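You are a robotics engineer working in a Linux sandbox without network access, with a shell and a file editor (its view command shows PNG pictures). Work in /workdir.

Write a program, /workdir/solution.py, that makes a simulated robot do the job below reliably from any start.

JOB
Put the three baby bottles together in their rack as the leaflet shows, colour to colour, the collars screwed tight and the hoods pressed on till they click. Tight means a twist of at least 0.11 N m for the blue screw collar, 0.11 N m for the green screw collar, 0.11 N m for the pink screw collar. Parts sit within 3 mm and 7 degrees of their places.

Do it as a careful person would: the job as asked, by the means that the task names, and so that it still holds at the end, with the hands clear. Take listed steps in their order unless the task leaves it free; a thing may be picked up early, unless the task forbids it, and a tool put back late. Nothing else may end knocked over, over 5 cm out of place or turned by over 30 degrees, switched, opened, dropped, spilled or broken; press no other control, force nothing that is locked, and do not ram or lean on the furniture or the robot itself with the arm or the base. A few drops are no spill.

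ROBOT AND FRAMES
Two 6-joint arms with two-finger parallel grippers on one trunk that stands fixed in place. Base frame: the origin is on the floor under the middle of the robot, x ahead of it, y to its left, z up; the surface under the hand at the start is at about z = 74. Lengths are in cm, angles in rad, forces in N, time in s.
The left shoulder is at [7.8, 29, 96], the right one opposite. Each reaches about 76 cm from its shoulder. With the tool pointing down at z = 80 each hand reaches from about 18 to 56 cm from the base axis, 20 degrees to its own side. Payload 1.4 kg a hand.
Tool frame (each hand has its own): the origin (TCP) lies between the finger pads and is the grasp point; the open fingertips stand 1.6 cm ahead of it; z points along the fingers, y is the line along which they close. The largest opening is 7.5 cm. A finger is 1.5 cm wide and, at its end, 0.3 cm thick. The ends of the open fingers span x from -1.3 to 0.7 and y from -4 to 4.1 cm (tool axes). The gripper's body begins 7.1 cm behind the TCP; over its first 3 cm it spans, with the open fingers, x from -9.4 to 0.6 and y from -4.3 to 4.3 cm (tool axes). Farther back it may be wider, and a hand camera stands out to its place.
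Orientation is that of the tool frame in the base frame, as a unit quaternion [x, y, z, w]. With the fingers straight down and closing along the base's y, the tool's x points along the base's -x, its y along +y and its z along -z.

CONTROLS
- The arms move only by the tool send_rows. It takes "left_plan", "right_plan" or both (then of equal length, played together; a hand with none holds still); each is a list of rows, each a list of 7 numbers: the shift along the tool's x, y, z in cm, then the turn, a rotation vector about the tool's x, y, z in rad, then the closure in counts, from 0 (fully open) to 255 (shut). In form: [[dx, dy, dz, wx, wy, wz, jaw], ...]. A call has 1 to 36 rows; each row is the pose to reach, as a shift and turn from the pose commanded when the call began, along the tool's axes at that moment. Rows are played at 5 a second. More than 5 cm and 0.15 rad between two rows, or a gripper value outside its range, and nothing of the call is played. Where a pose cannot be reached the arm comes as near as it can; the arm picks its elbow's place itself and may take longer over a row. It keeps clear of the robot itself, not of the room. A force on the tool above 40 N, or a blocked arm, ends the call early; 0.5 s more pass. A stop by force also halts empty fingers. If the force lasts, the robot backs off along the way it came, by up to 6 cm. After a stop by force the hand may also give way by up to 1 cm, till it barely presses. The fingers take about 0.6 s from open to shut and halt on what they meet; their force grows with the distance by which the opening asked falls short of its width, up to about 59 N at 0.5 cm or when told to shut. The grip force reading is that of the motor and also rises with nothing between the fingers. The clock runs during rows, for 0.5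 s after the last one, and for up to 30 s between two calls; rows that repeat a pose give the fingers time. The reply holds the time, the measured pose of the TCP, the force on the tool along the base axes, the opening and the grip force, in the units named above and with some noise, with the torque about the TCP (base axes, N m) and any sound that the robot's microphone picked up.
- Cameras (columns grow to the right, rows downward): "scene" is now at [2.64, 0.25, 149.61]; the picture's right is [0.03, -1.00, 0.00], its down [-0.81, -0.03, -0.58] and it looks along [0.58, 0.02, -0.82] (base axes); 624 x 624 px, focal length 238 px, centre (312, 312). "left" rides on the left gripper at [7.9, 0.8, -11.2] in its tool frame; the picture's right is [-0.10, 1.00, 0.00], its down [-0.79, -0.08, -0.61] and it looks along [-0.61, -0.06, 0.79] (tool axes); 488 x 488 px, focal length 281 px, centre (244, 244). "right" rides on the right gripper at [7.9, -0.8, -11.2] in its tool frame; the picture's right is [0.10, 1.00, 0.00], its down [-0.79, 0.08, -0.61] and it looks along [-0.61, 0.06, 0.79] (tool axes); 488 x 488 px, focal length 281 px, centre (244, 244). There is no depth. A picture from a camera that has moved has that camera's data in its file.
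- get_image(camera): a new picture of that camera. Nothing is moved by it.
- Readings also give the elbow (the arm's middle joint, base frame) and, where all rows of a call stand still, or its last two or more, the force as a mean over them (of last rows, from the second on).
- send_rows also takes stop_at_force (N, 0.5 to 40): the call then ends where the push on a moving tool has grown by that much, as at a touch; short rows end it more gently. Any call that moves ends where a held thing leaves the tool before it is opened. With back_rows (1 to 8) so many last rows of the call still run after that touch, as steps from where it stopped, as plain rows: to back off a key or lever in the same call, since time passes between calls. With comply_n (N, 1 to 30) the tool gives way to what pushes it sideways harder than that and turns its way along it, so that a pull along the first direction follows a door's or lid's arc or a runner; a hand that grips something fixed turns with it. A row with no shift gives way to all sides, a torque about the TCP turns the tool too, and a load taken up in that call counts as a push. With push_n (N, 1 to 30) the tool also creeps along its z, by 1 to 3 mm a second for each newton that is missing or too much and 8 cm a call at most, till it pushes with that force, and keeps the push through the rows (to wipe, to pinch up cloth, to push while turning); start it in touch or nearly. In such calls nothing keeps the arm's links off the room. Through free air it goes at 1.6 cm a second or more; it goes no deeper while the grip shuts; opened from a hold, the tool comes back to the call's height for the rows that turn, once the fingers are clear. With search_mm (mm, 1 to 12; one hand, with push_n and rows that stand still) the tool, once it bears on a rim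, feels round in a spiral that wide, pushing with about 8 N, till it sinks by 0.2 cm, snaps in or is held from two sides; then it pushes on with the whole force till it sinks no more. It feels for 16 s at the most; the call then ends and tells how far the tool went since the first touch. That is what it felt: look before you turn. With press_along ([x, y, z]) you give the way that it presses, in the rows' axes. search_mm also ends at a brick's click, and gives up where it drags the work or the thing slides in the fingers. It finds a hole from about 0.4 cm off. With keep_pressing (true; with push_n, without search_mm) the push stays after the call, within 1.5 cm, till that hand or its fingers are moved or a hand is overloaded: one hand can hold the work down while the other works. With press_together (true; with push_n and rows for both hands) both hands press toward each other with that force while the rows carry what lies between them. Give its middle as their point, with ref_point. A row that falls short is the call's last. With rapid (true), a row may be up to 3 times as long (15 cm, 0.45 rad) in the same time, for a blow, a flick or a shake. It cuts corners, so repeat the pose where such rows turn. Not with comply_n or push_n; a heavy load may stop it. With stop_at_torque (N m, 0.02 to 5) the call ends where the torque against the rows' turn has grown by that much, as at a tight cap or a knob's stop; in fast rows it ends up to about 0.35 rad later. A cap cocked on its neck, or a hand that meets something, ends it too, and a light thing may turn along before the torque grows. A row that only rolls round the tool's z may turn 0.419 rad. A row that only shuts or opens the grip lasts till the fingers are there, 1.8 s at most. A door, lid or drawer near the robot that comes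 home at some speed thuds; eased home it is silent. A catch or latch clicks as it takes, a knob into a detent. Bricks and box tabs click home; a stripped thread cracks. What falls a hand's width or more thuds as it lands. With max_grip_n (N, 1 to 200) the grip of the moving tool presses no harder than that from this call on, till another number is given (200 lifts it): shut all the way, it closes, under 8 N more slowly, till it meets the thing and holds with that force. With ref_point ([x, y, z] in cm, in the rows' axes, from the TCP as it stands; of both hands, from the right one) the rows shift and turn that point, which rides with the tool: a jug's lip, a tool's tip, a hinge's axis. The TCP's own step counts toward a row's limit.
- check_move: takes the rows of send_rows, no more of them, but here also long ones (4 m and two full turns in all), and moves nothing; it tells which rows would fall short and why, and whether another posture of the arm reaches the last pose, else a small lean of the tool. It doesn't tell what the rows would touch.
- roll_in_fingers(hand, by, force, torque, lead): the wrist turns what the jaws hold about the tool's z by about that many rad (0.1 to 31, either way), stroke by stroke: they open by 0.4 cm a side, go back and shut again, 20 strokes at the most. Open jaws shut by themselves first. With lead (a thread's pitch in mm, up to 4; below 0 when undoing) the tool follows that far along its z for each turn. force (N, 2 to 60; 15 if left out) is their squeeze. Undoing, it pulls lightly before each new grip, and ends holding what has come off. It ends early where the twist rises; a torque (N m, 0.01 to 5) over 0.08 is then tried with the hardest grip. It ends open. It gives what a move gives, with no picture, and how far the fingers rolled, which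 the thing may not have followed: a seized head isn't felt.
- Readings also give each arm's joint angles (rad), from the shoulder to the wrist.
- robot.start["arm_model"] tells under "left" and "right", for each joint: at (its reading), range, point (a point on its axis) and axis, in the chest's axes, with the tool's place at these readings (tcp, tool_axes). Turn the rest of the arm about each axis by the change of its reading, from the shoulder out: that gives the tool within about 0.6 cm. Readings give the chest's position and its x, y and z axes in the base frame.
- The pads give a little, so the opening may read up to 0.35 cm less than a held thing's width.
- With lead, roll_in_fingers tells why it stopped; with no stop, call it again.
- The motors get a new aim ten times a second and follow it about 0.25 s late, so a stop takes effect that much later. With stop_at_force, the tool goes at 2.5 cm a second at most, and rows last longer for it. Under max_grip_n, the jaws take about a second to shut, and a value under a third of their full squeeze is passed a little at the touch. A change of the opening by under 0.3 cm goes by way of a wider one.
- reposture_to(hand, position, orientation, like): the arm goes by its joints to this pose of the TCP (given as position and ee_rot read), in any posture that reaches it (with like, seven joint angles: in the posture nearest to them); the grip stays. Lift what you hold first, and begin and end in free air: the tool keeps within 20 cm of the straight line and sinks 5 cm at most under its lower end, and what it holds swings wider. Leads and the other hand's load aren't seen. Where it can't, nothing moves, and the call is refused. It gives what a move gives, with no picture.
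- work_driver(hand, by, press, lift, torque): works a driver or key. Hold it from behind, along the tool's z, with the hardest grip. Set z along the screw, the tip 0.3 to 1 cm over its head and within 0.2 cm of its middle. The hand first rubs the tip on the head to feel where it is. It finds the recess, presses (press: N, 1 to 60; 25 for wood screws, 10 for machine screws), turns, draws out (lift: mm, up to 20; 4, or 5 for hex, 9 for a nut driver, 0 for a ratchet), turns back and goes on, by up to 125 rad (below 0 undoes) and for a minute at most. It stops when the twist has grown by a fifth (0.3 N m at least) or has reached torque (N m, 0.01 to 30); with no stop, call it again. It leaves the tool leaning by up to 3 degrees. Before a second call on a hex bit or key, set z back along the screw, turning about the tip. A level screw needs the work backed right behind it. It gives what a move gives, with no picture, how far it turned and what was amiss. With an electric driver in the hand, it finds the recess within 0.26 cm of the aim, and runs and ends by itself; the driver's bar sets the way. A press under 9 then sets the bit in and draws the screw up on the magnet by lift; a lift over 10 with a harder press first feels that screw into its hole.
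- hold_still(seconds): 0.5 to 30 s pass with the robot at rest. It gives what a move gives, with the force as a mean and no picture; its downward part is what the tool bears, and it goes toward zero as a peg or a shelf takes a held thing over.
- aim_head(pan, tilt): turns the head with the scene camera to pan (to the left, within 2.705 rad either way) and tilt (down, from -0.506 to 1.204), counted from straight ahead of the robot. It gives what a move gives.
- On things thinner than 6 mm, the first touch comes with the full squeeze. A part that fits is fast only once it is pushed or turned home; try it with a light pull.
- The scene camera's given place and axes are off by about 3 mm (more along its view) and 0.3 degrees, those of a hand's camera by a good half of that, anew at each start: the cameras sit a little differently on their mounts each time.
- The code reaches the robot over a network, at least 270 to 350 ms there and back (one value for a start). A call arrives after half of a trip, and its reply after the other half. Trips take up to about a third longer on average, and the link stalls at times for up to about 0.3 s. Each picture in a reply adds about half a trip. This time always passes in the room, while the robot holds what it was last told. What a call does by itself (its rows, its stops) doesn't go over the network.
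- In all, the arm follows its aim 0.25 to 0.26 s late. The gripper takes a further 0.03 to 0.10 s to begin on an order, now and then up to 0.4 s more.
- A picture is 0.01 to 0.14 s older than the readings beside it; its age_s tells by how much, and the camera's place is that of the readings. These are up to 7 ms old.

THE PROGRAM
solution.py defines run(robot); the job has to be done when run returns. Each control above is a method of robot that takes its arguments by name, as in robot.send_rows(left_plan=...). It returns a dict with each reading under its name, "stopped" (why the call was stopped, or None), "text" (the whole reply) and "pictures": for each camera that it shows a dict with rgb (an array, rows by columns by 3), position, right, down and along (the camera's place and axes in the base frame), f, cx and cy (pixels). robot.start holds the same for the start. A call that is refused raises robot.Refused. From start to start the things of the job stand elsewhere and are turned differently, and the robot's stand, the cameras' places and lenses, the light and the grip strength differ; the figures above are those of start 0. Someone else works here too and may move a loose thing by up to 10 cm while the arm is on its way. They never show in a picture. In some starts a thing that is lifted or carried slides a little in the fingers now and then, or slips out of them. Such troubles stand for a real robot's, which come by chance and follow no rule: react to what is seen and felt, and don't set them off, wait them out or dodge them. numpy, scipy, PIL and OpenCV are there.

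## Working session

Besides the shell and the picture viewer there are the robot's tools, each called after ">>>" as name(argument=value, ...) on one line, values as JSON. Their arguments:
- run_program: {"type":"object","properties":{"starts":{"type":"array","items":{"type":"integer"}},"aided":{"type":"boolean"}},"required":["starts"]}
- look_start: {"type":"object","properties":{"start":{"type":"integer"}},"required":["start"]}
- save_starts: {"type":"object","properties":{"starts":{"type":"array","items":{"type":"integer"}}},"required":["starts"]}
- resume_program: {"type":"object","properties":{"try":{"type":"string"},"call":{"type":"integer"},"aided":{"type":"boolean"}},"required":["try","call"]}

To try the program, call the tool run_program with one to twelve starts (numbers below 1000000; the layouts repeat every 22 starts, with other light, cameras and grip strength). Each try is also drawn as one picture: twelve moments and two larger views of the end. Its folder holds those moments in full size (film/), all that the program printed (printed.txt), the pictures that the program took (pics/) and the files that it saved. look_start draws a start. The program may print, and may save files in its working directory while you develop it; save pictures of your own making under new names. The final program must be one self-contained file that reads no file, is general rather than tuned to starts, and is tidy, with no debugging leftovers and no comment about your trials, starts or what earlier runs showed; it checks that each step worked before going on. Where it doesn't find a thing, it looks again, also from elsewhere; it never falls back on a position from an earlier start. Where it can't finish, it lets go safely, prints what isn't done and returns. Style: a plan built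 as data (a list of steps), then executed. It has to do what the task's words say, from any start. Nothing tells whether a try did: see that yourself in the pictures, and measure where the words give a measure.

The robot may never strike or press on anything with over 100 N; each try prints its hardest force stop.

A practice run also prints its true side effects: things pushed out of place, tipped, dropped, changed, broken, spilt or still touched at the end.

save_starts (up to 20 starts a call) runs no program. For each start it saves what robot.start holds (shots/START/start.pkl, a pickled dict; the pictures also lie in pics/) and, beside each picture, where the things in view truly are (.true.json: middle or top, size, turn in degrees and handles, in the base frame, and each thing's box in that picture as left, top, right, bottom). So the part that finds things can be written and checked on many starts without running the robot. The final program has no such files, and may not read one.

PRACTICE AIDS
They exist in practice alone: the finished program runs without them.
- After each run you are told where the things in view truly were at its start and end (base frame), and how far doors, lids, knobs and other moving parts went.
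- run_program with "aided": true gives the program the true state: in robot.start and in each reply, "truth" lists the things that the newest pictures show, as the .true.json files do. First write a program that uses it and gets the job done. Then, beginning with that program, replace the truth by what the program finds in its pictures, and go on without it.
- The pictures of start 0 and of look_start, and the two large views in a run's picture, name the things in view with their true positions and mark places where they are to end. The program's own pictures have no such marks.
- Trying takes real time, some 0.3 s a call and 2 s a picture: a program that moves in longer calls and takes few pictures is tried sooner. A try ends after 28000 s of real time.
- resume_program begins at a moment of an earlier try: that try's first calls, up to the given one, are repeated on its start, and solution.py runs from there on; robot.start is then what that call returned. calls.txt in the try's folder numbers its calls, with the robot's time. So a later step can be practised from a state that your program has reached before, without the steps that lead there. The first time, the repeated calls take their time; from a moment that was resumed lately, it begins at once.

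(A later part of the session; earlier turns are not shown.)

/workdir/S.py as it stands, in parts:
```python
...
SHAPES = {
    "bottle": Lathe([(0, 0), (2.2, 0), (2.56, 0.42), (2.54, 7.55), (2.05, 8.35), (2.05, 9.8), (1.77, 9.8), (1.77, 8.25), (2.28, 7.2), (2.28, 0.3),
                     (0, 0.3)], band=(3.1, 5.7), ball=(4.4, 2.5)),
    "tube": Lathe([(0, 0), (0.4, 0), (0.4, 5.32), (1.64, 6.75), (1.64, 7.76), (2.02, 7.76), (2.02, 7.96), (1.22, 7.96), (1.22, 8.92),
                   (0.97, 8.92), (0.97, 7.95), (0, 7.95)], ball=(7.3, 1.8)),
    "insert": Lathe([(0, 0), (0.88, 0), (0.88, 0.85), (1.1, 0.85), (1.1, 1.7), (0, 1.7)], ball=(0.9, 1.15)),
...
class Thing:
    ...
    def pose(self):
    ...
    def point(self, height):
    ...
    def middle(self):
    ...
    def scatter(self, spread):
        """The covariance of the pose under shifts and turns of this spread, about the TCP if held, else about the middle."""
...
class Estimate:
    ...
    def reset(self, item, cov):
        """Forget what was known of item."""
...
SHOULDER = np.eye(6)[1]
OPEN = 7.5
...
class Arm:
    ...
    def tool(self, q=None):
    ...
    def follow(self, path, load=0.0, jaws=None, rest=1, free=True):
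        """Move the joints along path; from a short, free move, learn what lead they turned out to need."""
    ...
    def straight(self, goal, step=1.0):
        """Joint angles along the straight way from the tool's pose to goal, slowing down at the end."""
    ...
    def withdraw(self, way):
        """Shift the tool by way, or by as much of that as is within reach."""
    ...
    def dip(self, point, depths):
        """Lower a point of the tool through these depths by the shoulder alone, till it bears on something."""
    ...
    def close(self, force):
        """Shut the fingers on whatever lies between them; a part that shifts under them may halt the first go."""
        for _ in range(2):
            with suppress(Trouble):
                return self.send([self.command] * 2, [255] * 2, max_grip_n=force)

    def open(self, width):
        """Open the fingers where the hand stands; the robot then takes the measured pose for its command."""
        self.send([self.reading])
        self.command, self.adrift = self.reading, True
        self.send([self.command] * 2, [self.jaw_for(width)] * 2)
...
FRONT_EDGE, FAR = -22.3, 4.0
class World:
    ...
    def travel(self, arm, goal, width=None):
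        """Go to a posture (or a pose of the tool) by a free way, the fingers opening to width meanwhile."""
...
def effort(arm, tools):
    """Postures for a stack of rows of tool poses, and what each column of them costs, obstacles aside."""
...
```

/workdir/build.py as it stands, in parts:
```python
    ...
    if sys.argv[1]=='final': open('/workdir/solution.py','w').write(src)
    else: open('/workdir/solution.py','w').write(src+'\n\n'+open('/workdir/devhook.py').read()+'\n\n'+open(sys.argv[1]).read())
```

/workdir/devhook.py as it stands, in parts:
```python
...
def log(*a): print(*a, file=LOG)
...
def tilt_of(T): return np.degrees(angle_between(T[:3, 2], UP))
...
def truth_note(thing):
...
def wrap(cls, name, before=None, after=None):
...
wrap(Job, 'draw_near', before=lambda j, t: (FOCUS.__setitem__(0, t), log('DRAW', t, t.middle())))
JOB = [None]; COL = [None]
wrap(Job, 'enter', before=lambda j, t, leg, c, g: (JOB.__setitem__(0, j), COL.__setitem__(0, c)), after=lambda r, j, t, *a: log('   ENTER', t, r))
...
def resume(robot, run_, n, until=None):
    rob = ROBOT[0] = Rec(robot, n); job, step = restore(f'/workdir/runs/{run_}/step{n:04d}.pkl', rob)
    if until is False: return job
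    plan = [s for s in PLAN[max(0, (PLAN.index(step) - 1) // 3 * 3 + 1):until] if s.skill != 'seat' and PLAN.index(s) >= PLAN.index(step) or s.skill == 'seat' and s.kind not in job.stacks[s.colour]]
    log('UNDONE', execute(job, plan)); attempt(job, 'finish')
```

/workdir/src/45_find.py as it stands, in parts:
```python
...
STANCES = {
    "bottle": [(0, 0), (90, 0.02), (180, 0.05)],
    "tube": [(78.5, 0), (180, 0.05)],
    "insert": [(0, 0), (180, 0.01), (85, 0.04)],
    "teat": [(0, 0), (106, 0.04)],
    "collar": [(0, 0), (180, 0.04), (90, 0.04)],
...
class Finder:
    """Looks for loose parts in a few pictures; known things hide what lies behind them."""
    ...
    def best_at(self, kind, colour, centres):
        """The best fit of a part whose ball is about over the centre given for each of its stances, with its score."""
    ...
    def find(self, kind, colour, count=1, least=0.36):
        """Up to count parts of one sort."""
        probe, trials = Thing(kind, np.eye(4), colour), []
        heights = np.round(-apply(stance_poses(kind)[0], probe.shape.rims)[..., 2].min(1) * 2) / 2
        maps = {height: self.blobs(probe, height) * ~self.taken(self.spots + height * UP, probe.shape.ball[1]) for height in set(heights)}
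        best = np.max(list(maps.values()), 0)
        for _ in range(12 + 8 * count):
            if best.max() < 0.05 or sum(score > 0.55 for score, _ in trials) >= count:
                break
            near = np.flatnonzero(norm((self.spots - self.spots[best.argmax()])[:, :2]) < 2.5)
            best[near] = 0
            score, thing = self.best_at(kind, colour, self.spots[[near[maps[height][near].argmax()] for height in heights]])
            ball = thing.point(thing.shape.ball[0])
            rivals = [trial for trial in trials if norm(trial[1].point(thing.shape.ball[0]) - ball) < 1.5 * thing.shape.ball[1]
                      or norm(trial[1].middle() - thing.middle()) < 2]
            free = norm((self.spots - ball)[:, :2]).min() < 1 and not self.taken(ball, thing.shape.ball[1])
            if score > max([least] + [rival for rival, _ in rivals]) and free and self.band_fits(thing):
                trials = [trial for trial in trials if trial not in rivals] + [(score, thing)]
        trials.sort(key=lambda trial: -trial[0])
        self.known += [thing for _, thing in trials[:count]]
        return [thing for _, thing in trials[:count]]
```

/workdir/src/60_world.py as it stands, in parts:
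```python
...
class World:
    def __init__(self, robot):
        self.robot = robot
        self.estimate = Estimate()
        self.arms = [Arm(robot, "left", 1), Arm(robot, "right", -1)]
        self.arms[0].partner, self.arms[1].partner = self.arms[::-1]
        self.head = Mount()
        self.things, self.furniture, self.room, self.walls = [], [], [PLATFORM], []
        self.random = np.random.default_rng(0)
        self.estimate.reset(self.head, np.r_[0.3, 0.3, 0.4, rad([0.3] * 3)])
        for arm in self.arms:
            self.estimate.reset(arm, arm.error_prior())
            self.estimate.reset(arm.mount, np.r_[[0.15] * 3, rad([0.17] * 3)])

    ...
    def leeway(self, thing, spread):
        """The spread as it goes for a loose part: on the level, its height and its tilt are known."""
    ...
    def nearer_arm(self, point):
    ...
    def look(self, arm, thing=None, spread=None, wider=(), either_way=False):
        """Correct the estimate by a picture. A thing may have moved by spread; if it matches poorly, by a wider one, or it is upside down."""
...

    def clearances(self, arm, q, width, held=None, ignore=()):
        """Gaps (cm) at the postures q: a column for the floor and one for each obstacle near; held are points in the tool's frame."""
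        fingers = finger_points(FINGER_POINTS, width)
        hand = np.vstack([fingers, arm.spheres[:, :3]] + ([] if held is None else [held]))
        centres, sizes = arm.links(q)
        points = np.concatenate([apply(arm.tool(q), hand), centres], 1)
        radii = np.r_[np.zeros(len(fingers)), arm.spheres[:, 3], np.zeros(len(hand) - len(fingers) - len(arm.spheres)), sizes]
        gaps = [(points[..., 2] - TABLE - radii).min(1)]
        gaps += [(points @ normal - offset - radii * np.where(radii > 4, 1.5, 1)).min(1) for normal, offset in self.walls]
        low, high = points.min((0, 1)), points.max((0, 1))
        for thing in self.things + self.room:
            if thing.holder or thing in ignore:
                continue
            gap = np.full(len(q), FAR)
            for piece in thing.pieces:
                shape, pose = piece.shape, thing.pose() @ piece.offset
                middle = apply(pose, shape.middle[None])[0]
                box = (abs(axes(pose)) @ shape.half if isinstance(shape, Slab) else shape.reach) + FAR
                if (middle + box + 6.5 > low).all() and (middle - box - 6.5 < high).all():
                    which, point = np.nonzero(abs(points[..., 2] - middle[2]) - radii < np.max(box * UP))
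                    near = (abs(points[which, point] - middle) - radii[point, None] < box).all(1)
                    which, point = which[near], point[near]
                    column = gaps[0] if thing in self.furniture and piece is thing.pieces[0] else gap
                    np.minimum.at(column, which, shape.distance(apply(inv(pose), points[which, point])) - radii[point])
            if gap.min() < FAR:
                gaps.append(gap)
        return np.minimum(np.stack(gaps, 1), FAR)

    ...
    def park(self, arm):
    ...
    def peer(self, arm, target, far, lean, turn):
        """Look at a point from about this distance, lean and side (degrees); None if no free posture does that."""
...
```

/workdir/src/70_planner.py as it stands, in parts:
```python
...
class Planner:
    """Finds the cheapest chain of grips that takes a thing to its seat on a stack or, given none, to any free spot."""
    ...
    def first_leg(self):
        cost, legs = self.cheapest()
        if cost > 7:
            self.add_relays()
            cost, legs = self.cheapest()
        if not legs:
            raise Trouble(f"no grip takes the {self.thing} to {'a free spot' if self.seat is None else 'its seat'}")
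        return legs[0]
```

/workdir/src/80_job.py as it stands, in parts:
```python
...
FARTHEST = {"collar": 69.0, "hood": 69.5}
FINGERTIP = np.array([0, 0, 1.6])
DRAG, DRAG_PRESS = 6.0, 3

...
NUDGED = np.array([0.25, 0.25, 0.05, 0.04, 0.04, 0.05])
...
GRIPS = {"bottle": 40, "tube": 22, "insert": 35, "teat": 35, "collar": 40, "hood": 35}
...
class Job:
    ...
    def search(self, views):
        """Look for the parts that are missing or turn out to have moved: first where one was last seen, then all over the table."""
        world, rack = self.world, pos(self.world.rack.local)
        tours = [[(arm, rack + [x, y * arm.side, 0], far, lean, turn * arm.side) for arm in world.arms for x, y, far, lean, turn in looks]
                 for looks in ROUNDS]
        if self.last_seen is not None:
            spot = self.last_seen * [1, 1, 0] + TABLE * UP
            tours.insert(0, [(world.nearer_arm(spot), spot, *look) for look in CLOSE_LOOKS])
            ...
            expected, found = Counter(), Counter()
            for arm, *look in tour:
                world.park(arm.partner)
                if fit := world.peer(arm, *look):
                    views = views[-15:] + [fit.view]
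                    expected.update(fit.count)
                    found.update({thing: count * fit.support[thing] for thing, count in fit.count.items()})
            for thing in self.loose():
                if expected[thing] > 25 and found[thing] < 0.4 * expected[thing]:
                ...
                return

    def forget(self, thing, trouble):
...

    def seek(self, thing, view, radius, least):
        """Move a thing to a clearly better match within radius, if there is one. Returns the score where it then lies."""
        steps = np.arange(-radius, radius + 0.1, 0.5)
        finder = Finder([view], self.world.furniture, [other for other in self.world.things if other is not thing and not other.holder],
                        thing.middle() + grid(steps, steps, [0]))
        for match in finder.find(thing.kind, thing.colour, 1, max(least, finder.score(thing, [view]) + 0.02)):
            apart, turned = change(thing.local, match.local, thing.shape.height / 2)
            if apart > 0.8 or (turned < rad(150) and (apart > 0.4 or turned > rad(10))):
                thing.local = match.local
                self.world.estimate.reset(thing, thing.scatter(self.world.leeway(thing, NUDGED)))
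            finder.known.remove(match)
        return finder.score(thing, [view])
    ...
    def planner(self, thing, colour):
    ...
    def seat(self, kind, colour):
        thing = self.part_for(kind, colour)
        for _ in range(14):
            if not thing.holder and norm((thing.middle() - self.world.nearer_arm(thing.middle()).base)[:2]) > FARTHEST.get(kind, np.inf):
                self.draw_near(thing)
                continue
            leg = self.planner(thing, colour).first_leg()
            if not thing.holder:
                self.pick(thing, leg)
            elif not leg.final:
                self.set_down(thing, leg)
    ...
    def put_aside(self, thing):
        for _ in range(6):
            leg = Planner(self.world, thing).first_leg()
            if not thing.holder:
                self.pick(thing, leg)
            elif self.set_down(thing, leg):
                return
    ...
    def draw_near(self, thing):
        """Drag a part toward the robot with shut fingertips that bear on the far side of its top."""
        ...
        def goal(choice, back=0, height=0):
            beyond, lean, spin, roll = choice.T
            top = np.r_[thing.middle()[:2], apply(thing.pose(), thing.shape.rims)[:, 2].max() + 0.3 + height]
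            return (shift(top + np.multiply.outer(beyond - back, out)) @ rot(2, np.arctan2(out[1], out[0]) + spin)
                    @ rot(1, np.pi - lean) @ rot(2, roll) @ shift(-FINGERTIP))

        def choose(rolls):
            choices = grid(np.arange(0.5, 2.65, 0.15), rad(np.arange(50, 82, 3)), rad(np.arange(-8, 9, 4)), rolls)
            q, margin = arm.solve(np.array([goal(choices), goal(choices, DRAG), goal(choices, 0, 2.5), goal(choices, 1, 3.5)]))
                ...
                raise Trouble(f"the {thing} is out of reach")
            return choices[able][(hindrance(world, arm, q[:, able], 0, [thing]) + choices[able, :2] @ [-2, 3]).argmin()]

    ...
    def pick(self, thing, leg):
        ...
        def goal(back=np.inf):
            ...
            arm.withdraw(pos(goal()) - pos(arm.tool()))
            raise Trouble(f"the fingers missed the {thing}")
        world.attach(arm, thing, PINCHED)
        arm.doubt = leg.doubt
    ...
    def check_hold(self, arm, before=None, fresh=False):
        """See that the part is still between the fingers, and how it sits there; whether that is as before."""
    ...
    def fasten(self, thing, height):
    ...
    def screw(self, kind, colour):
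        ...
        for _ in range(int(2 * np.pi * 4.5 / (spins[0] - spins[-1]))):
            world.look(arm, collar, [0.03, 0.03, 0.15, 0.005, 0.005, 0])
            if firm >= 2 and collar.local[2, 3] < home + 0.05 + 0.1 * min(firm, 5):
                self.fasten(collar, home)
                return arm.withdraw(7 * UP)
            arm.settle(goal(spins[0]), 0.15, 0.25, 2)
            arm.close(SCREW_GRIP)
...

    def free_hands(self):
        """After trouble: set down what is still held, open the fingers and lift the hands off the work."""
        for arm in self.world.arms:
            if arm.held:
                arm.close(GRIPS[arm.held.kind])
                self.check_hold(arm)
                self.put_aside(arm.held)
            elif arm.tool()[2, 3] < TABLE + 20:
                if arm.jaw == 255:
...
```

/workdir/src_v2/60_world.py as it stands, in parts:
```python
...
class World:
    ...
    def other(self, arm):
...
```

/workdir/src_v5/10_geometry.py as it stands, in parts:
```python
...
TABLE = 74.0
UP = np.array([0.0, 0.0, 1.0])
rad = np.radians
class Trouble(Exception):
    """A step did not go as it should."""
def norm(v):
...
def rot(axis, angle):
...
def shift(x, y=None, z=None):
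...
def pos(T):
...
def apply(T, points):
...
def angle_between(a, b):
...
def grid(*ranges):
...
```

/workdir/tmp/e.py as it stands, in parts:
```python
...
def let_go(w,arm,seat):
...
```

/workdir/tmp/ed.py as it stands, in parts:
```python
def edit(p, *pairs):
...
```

```bash
cd /workdir; grep -c "" runs/042_*/log.txt | head -12; grep -A1 "second guess.*TAKEN" runs/04[012]_*/log.txt | grep -v "guess arm" | grep -A1 "TAKEN" | sed -E 's/ dw \[[^]]*\]//; s/ [lr] dp \[[^]]*\]//; s/  +/ /g; s/runs.//; s/.log.txt//' | grep -v "^--" | cut -c1-170 | head -50; grep -h "slipped\|thud" runs/0[34]*/log.txt | cut -c1-140 | head
```

```text
runs/042_start40/log.txt:609
runs/042_start44/log.txt:875
runs/042_start46/log.txt:806
runs/042_start49/log.txt:1030
runs/042_start51/log.txt:689
runs/042_start52/log.txt:1013
runs/042_start59/log.txt:849
runs/042_start61/log.txt:833
runs/042_start64/log.txt:868
runs/042_start77/log.txt:826
runs/042_start85/log.txt:845
042_start40: second guess tube 0.73 -> 0.87 TAKEN
042_start40- #122 LOOK q=0.67 n=316 tube:[-0.22 -0.07 0.33]/1d s0.87n183 ERR [-0.03 -0.1 -0.2 ] t77/78
042_start40: second guess blue collar 0.71 -> 0.89 TAKEN
042_start40- #291 LOOK q=0.82 n=691 blue collar:[ 0.02 0.01 -0.13]/1d s0.89n134 ERR [ 0.07 -0.2 -0.02] t0/0
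042_start44: second guess green bottle 0.30 -> 0.51 TAKEN
042_start44- #68 LOOK q=0.69 n=825 green bottle:[ 0.32 -0.06 0.29]/1d s0.51n218 ERR [ 0.65 -0.12 -0.06] t2/1
042_start44: second guess tube 0.68 -> 0.88 TAKEN
042_start44- #118 LOOK q=0.72 n=496 tube:[-0.18 -0.02 0.12]/2d s0.88n185 ERR [-0.05 -0.05 0.51] t3/2
042_start44: second guess tube 0.51 -> 0.80 TAKEN
042_start44- #169 LOOK q=0.97 n=245 tube:[-0.42 -0.72 1.5 ]/13d s0.80n189 ERR [ 0.02 0.3 -0.59] t79/80
042_start46: second guess blue bottle 0.72 -> 0.89 TAKEN
042_start46- #38 LOOK q=0.87 n=814 blue bottle:[ 0.16 -0.03 -0.1 ]/2d s0.89n282 ERR [-0.03 0.14 0.03] t2/2
042_start46: second guess green bottle 0.66 -> 0.80 TAKEN
042_start46- #67 LOOK q=0.79 n=876 green bottle:[ 0.3 -0.06 -0.07]/4d s0.80n283 ERR [-0.02 0.11 -0.07] t4/3
042_start49: second guess tube 0.76 -> 0.94 TAKEN
042_start49- #186 LOOK q=0.81 n=405 tube:[-0.26 -0.03 0.68]/4d s0.94n196 ERR [0.96 0.3 0.26] t4/5
042_start49: second guess teat 0.58 -> 0.93 TAKEN
042_start49- #339 LOOK q=0.89 n=1089 teat:[ 0.11 -0.02 0.25]/2d s0.93n148 ERR [0.96 0.27 0.06] t2/2
042_start51: second guess blue bottle 0.41 -> 0.68 TAKEN
042_start51- #40 LOOK q=0.79 n=1078 blue bottle:[ 0.25 -0.08 0.48]/1d s0.68n287 ERR [ 0.13 -0.15 -0.41] t0/0
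042_start51: second guess blue bottle 0.62 -> 0.78 TAKEN
042_start51- #42 LOOK q=0.79 n=1071 blue bottle:[ 0.02 0.06 -0.31]/0d s0.78n285 ERR [ 0.01 -0.1 -0.1 ] t0/0
042_start51: second guess tube 0.67 -> 0.95 TAKEN
042_start51- #133 LOOK q=0.81 n=479 tube:[-0.22 0.05 0.56]/3d s0.95n191 ERR [ 0.24 -0.25 0.47] t3/3
042_start51: second guess teat 0.61 -> 0.90 TAKEN
042_start51- #331 LOOK q=0.81 n=1118 teat:[ 0.21 -0.02 0.21]/0d s0.90n146 ERR [ 0.1 -0.15 0.03] t0/1
042_start51: second guess pink collar 0.74 -> 0.87 TAKEN
042_start51- #382 LOOK q=0.87 n=486 pink collar:[ 0.1 -0.11 -0.06]/0d s0.87n274 
042_start59: second guess green bottle 0.46 -> 0.86 TAKEN
042_start59- #79 LOOK q=0.87 n=433 green bottle:[ 0.17 0.03 -0.1 ]/1d s0.86n93 ERR [-0.2 0.1 0.06] t89/90
042_start61: second guess green bottle 0.54 -> 0.67 TAKEN
042_start61- #87 LOOK q=0.83 n=766 green bottle:[ 0.05 -0.03 -0.12]/1d s0.67n200 ERR [ 0.35 -0.61 -0.09] t2/1
042_start61: second guess tube 0.47 -> 0.76 TAKEN
042_start61- #149 LOOK q=0.60 n=360 tube:[-0.51 0.1 1.06]/8d s0.76n186 ERR [ 0.19 -0.36 -0.07] t71/70
042_start61: second guess blue collar 0.66 -> 0.82 TAKEN
042_start61- #383 LOOK q=0.75 n=692 blue collar:[ 0.01 0.02 -0.08]/2d s0.82n120 ERR [ 0.05 -0.29 -0.06] t1/0
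042_start64: second guess pink bottle 0.45 -> 0.60 TAKEN
042_start64- #122 LOOK q=0.75 n=331 pink bottle:[-0.24 0.03 -0.36]/6d s0.60n114 ERR [ 0.63 0.15 -0.38] t6/0
042_start64: second guess tube 0.50 -> 0.95 TAKEN
042_start64- #135 LOOK q=1.00 n=209 tube:[0.14 0.1 0.36]/1d s0.95n209 ERR [0.46 0.75 0.52] t0/1
042_start64: second guess tube 0.72 -> 0.87 TAKEN
042_start64- #164 LOOK q=0.55 n=360 tube:[-0.27 -0.05 0.34]/0d s0.87n197 ERR [0.63 0.32 0.24] t0/1
042_start64: second guess tube 0.73 -> 0.90 TAKEN
042_start64- #187 LOOK q=0.67 n=387 tube:[-0.21 -0. 0.24]/1d s0.90n198 ERR [0.43 0.35 0.28] t2/1
042_start64: second guess blue collar 0.75 -> 0.95 TAKEN
042_start64- #382 LOOK q=0.74 n=733 blue collar:[ 0.08 -0.01 -0.1 ]/3d s0.95n136 ERR [ 0.24 0.36 -0.01] t3/2
042_start64: second guess pink collar 0.48 -> 0.61 TAKEN
042_start64- #424 LOOK q=0.88 n=985 pink collar:[ 0.17 0.02 -0.23]/2d s0.61n205 
042_start64: second guess pink collar 0.60 -> 0.73 TAKEN
042_start64- #447 LOOK q=0.87 n=1102 pink collar:[ 0.26 0.03 -0.33]/1d s0.73n195 
  #134 t=225.1 !!  heard: thud
  #479 t=870.7 !!  heard: thud
  #557 t=1023.1 !!  heard: thud
  #558 t=1025.0 !!  heard: thud, thud
  #548 t=1040.6 !!  heard: thud
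```

```bash
cd /workdir; cp -r src src_v6; cat tmp/ed.py; cat > tmp/e70.py <<'E'
from ed import *
edit('/workdir/src/45_find.py',
('''            ball = thing.point(thing.shape.ball[0])
            rivals =''','''            if 0.3 < score < 0.5:
                second = self.best_at(kind, colour, np.tile(thing.point(thing.shape.ball[0]) * [1, 1, 0] + TABLE * UP, (len(heights), 1)))
                score, thing = max((score, thing), second, key=lambda trial: trial[0])
            ball = thing.point(thing.shape.ball[0])
            rivals ='''))
edit('/workdir/src/60_world.py',
('''        self.random = np.random.default_rng(0)
''','''        self.floor = TABLE
        self.random = np.random.default_rng(0)
'''),
('''        gaps = [(points[..., 2] - TABLE - radii).min(1)]''','''        gaps = [(points[..., 2] - self.floor - radii).min(1)]'''),
('''    def clearances(self, arm, q, width''','''    @contextmanager
    def keeping_high(self):
        """While parts are unaccounted for, the hands stay above the height of the tallest."""
        for arm in self.arms:
            self.park(arm)
        self.floor = TABLE + SHAPES["bottle"].height
        try:
            yield
        finally:
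            self.floor = TABLE

    def clearances(self, arm, q, width'''))
edit('/workdir/src/70_planner.py',
('''        if not legs:
            raise Trouble(f"no grip takes the {self.thing} to {'a free spot' if self.seat is None else 'its seat'}")
        return legs[0]''','''        return legs[0] if legs else None'''))
edit('/workdir/src/80_job.py',
('''            for arm, *look in tour:
                world.park(arm.partner)
                if fit := world.peer(arm, *look):
                    views = views[-15:] + [fit.view]
                    expected.update(fit.count)
                    found.update({thing: count * fit.support[thing] for thing, count in fit.count.items()})
''','''            with world.keeping_high():
                for arm, *look in tour:
                    world.park(arm.partner)
                    if fit := world.peer(arm, *look):
                        views = views[-15:] + [fit.view]
                        expected.update(fit.count)
                        found.update({thing: count * fit.support[thing] for thing, count in fit.count.items()})
'''),
('''    def seek(self, thing, view, radius, least):
        """Move a thing to a clearly better match within radius, if there is one. Returns the score where it then lies."""
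        steps = np.arange(-radius, radius + 0.1, 0.5)
        finder = Finder([view], self.world.furniture, [other for other in self.world.things if other is not thing and not other.holder],
                        thing.middle() + grid(steps, steps, [0]))
''','''    def finder_round(self, thing, views, radius):
        steps = np.arange(-radius, radius + 0.1, 0.5)
        return Finder(views, self.world.furniture, [other for other in self.world.things if other is not thing and not other.holder],
                      thing.middle() + grid(steps, steps, [0]))

    def relocate(self, thing, pose):
        thing.local = pose
        self.world.estimate.reset(thing, thing.scatter(self.world.leeway(thing, NUDGED)))

    def inspect(self, thing):
        """From one side, a part that lies may look like one that stands on its head: make it out from three."""
        world, arm = self.world, self.world.nearer_arm(thing.middle())
        world.park(arm.partner)
        if views := [fit.view for turn in (-45, 0, 45) if (fit := world.peer(arm, thing.middle(), 21, 35, turn))]:
            for match in self.finder_round(thing, views, 2.5).find(thing.kind, thing.colour, 1, 0.42):
                self.relocate(thing, match.local)

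    def seek(self, thing, view, radius, least):
        """Move a thing to a clearly better match within radius, if there is one. Returns the score where it then lies."""
        finder = self.finder_round(thing, [view], radius)
'''),
('''                thing.local = match.local
                self.world.estimate.reset(thing, thing.scatter(self.world.leeway(thing, NUDGED)))
            finder''','''                self.relocate(thing, match.local)
            finder'''),
('''        for _ in range(14):
            if not thing.holder and norm((thing.middle() - self.world.nearer_arm(thing.middle()).base)[:2]) > FARTHEST.get(kind, np.inf):
                self.draw_near(thing)
                continue
            leg = self.planner(thing, colour).first_leg()
            if not thing.holder:
                self.pick(thing, leg)
''','''        if not thing.holder and abs(angle_between(thing.pose()[:3, 2], UP) - rad(STANCES[kind][0][0])) > rad(30):
            self.inspect(thing)
        for _ in range(14):
            far = 0 if thing.holder else norm((thing.middle() - self.world.nearer_arm(thing.middle()).base)[:2])
            leg = far < FARTHEST.get(kind, np.inf) and self.planner(thing, colour).first_leg()
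            if not leg and far < NEAREST_DRAG:
                raise Trouble(f"no grip takes the {thing} to its seat")
            if not leg:
                self.draw_near(thing)
            elif not thing.holder:
                self.pick(thing, leg)
'''),
('''            leg = Planner(self.world, thing).first_leg()
''','''            leg = Planner(self.world, thing).first_leg()
            if not leg:
                break
'''),
('''DRAG, DRAG_PRESS = 6.0, 3''','''DRAG, DRAG_PRESS, NEAREST_DRAG = 6.0, 3, 50'''),
('''            beyond, lean, spin, roll = choice.T
            top = np.r_[thing.middle()[:2], apply(thing.pose(), thing.shape.rims)[:, 2].max() + 0.3 + height]
            return (shift(top + np.multiply.outer(beyond - back, out)) @ rot(2, np.arctan2(out[1], out[0]) + spin)
                    @ rot(1, np.pi - lean) @ rot(2, roll) @ shift(-FINGERTIP))
''','''            share, lean, spin, roll = choice.T
            points = apply(thing.pose(), np.vstack([thing.shape.rims, thing.shape.skin]))
            crown = points[points[:, 2] > points[:, 2].max() - 0.7]
            top = np.r_[(crown.min(0) + crown.max(0))[:2] / 2, crown[:, 2].max() + 0.3 + height]
            return (shift(top + np.multiply.outer(share * ((crown - top) @ out).max() - back, out)) @ rot(2, np.arctan2(out[1], out[0]) + spin)
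                    @ rot(1, np.pi - lean) @ rot(2, roll) @ shift(-FINGERTIP))
'''),
('''grid(np.arange(0.5, 2.65, 0.15), rad(np.arange(50, 82, 3)),''','''grid(np.linspace(0.2, 1.15, 15), rad(np.arange(35, 82, 3)),'''),
('''choices[able, :2] @ [-2, 3])''','''choices[able, :2] @ [-4.5, 3])'''),
('''            raise Trouble(f"the fingers missed the {thing}")
        world.attach''','''            self.forget(thing, "was missed by the fingers")
        world.attach'''),
('''            world.look(arm, collar, [0.03, 0.03, 0.15, 0.005, 0.005, 0])
            if firm >= 2 and collar.local[2, 3] < home + 0.05 + 0.1 * min(firm, 5):
                self.fasten(collar, home)
                return arm.withdraw(7 * UP)
            arm.settle''','''            if firm >= 2:
                arm.follow(arm.straight(goal(spins[0], 5)))
                world.look(arm, collar, [0.03, 0.03, 0.3, 0.005, 0.005, 0])
                if collar.local[2, 3] < home + 0.05 + 0.1 * min(firm, 5):
                    self.fasten(collar, home)
                    return arm.withdraw(2 * UP)
                arm.follow(arm.straight(goal(spins[0])))
            world.look(arm, collar, [0.03, 0.03, 0.15, 0.005, 0.005, 0])
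            arm.settle'''))
E
cd tmp && python3 e70.py; cd ..; grep -n "import" src/10_geometry.py; cat tmp/x2.py; cat tmp/pl.py | head -40
```

```text
def edit(p, *pairs):
    s=open(p).read()
    for a,b in pairs:
        assert s.count(a)==1,(p,a,s.count(a))
        s=s.replace(a,b)
    open(p,'w').write(s)
def between(p,a,b,new):
    s=open(p).read(); i=s.index(a); j=s.index(b,i) if b else len(s); open(p,'w').write(s[:i]+new+s[j:])
1:from collections import Counter, namedtuple
2:from contextlib import suppress
4:import cv2
5:import numpy as np
6:from scipy.optimize import linear_sum_assignment
7:from scipy.spatial import cKDTree
8:from scipy.spatial.transform import Rotation
def jiggle(arm, force, radius, twist=0):
    turns = np.linspace(0, 4 * np.pi, 13)[1:]
    size = np.minimum(1, np.minimum(turns, turns[-1] - turns) / 2.5)
    here = arm.tool() @ shift(pos(arm.held.local))
    poses = displaced(here, size[:, None] * np.c_[radius * np.cos(turns), radius * np.sin(turns), np.zeros((12, 3)), twist * np.sin(turns / 2)]) @ shift(-pos(arm.held.local))
    path = arm.solve(poses)[0]
    path = np.vstack([path, path[-1] + 0.002 * SHOULDER])
    arm.follow(path, arm.load(arm.q, -force * UP), free=False)

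def trials(self, thing, leg, colour, goal):
    arm, rim, hover, planned = leg.arm, RIMS[thing.kind], STATIONS[thing.kind][-1][1], thing.local
    JOB[0], COL[0] = self, colour
    def offset(): return thing.point(0) - pos(self.seat_of(thing.kind, colour))
    rng = np.random.default_rng(1); k = 0
    self.check_hold(arm)
    for i in range(N):
        way, turn = arm.arc(pos(thing.local))
        aim = np.r_[rng.normal(size=2) * 0.06, 0]
        arm.settle(shift(aim + way * (hover - TOP)) @ goal(0, TOP), 0.1, 0.35, 5, pos(thing.local), way)
        arm.dip(pos(thing.local), offset()[2] - np.linspace(TOP, 0.3, 3))
        self.check_hold(arm); a = offset()
        if rim.passed - 0.1 < a[2] < TOP - 0.3:
            v = VARIANTS[k % len(VARIANTS)]; k += 1
            jiggle(arm, *v); self.check_hold(arm)
            log('TRIAL', v, a, '->', offset(), f't{tilt_of(thing.pose()):.1f}')
        else: log('TRIAL none', a)
        arm.follow(arm.q + np.outer([0.6, 1], turn) * (hover - offset()[2]), rest=0)
    raise SystemExit
def run(robot):
    global N, TOP, VARIANTS
    Job.enter = trials
    job = resume(robot, '034_start24', 534, False)
    N, TOP, VARIANTS = 26, 1.7, [(3, 0.0), (3, 0.25), (5, 0.25), (3, 0.25, -0.12)]
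    try: job.seat('collar', 'pink')
    except SystemExit: pass
    except Exception: log(traceback.format_exc())
from replay import *
import time
H={"bottle":0,"tube":2.0,"insert":10.07,"teat":9.97,"collar":8.65,"hood":10.6}
def do(s,verbose=False):
    w,found,T=pickle.load(open(f'data/world{s}.pkl','rb'));t0=time.time()
    for t in found:
        t.shape=t.pieces[0].shape=SHAPES[t.kind]
        tr=[x for x in T if kind_of(x['name'])==t.kind and norm(t.middle()-x['centre'])<1.5]
        if tr and t.kind=='insert' and abs(np.degrees(angle_between(t.local[:3,2],UP))-tr[0]['tilt'])>90:t.local=true_pose(tr[0])
        w.add(t,np.full(6,.1))
    stacks={c:[] for c in COLOURS};out=[]
    seat=lambda k,c:shift(pos(w.rack.local@shift(0,(1-COLOURS.index(c))*RING_PITCH,0.8+H[k])))
    for k in H:
        for c in COLOURS:
            cand=[t for t in found if t.kind==k and not t.seated and t.colour in(None,c)]
            if not cand:out.append(f'NONE {k}');continue
            if len(cand)>1:
                free=[x for x in COLOURS if not any(t.kind==k for t in stacks[x])]
                M=np.array([[min(Planner(w,t,seat(k,x),stacks[x]).cheapest()[0],15) for t in cand] for x in free])
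                i,j=linear_sum_assignment(M);t=cand[j[list(i).index(free.index(c))]] if free.index(c) in i else cand[0]
            else:t=cand[0]
            t1=time.time();P=Planner(w,t,seat(k,c),stacks[c]);cost,legs=P.cheapest();d=cost
            if cost>7:P.add_relays();cost,legs=P.cheapest()
            desc=' '.join(f"{l.arm.name[0]}{np.degrees(np.arctan2(-l.grip[2,0],-l.grip[2,2])):.0f}"+(f'd{l.doubt:g}' if l.doubt else '')+(f'f{l.fall:.1f}' if l.final and l.fall else '') for l in legs)
            if verbose or len(legs)!=1 or cost>8:out.append(f'{t}{t.middle()[:2].round().astype(int)}t{np.degrees(angle_between(t.local[:3,2],UP)):.0f}>{c[0]} {d:.0f}/{cost:.1f} [{desc}] {time.time()-t1:.0f}s')
            t.local=seat(k,c);t.seated=True;stacks[c].append(t)
    print(s,f'{time.time()-t0:.0f}s',*out,sep='\n   ',flush=True)
for s in sys.argv[1:]:do(int(s),len(sys.argv)==2)
```

```bash
cd /workdir; cat > tmp/e71.py <<'E'
from ed import *
edit('/workdir/src/10_geometry.py',('from contextlib import suppress','from contextlib import contextmanager, suppress'))
edit('/workdir/src/80_job.py',
('''    def free_hands(self):
''','''    def let_go(self, arm):
        """Lower a part by feel onto a free patch of the table, and open the fingers there."""
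        world, spots = self.world, self.world.spots(3, margin=-4)
        out = spots - arm.base
        (q,), costs = effort(arm, shift(spots + 3 * UP)[None] @ rot(2, np.arctan2(out[:, 1], out[:, 0])) @ rot(1, np.pi - 0.3))
        low = q[(costs - 2 * world.clearances(arm, q, OPEN)[:, 1:].min(1, initial=FAR)).argmin()]
        world.park(arm.partner)
        world.travel(arm, low - 0.3 * SHOULDER)
        arm.dip(np.zeros(3), np.arange(1, arm.tool()[2, 3] - TABLE - 2.2, 0.8))
        arm.open(OPEN)
        self.last_seen = pos(arm.tool())
        world.things.remove(arm.held)
        arm.held = None
        arm.withdraw(10 * UP)

    def free_hands(self):
'''),
('''                arm.close(GRIPS[arm.held.kind])
                self.check_hold(arm)
                self.put_aside(arm.held)
            elif arm.tool()''','''                with suppress(Trouble):
                    arm.close(GRIPS[arm.held.kind])
                    self.check_hold(arm)
                    self.put_aside(arm.held)
            if arm.held:
                self.let_go(arm)
            elif arm.tool()'''))
edit('/workdir/devhook.py',("JOB = [None]; COL = [None]","""wrap(Job, 'inspect', after=lambda r, j, t: log('INSPECTED', t, t.middle(), f't{tilt_of(t.pose()):.0f}', truth_note(t)))
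wrap(Job, 'let_go', before=lambda j, a: log('LET_GO', a.held))
JOB = [None]; COL = [None]"""),
("    if until is False: return job","    job.world.floor = TABLE\n    if until is False: return job"))
E
cd tmp && python3 e71.py; cd ..; python3 build.py; cd tmp; python3 rs2.py 042_start40 27 2>&1 | grep -v try | cut -c1-200; cd ..; grep -n "def backward" -A28 src/10_geometry.py | head -50; python3 build.py tmp/none.py; cat tmp/sum.sh
```

```text
collar blue [[48.3, -26.3, 76.1]]
collar green [[31.9, -28.0, 75.8]]
collar pink [[57.8, -38.4, 76.1]]
hood blue [[49.9, -38.4, 77.2]]
hood green [[80.4, -21.4, 76.4]]
hood pink [[38.8, -17.7, 77.2]]
insert None [[37.8, -6.9, 74.9], [32.7, 4.8, 74.9], [38.0, 2.7, 74.9]]
bottle blue [[45.9, 29.4, 79.7]]
bottle green [[58.5, 28.4, 79.7]]
bottle pink [[53.5, 57.0, 78.9]]
teat None [[49.8, -50.7, 76.4], [55.9, -18.2, 77.2], [35.4, -42.4, 76.4]]
144:def backward(base, T):
145-    """Joint angles for T and their slack, which is negative out of reach."""
146-    wrist = pos(T) - axes(T) @ WRIST_TO_TCP - base
147-    swivel = np.arctan2(wrist[..., 1], wrist[..., 0])
148-    M = rot(2, -swivel) @ T
149-    pitch = np.arctan2(M[..., 0, 2], M[..., 2, 2]) % (2 * np.pi)
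150-    r = norm(wrist[..., :2]) - 2 - WRIST_LINK * np.sin(pitch)
151-    z = wrist[..., 2] - WRIST_LINK * np.cos(pitch)
152-    c = (r * r + z * z - UPPER_ARM ** 2 - FOREARM ** 2) / (2 * UPPER_ARM * FOREARM)
153-    bend = np.arccos(np.clip(c, -1, 1))
154-    shoulder = np.arctan2(r, z) - np.arctan2(FOREARM * np.sin(bend), UPPER_ARM + FOREARM * np.cos(bend))
155-    elbow = bend + FOREARM_BEND
156-    q = np.stack([swivel, shoulder, elbow, pitch - shoulder - elbow,
157-                  -np.arcsin(np.clip(M[..., 1, 2], -1, 1)), np.arctan2(M[..., 1, 0], M[..., 1, 1])], -1)
158-    return q, np.where(c < 1, slack(q), 1 - c)
159-
160-
161-def jacobian(base, q):
162-    """How the tool shifts and turns with each joint."""
163-    T, swivel = forward(base, q), rot(2, q[..., 0])
164-    pitched = swivel @ rot(1, q[..., 1:4].sum(-1))
165-    spins = np.stack([swivel[..., :3, 2]] + [swivel[..., :3, 1]] * 3 + [pitched[..., :3, 0], T[..., :3, 2]], -2)
166-    points = skeleton(base, q)[..., [0, 0, 1, 2, 3, 3], :]
167-    points[..., 0, :] = base
168-    return np.swapaxes(np.concatenate([np.cross(spins, pos(T)[..., None, :] - points), spins], -1), -1, -2)
#!/bin/bash
for d in /workdir/runs/$1*; do echo "== $(basename $d) $(grep ^END $d/log.txt)"; grep -E "^(TROUBLE|CRASH)|!!|FLIP.*TAKEN" $d/log.txt | grep -v "heard: snap" | sed -E 's/  +/ /g' | cut -c1-150 | head -${2:-14}; done
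```

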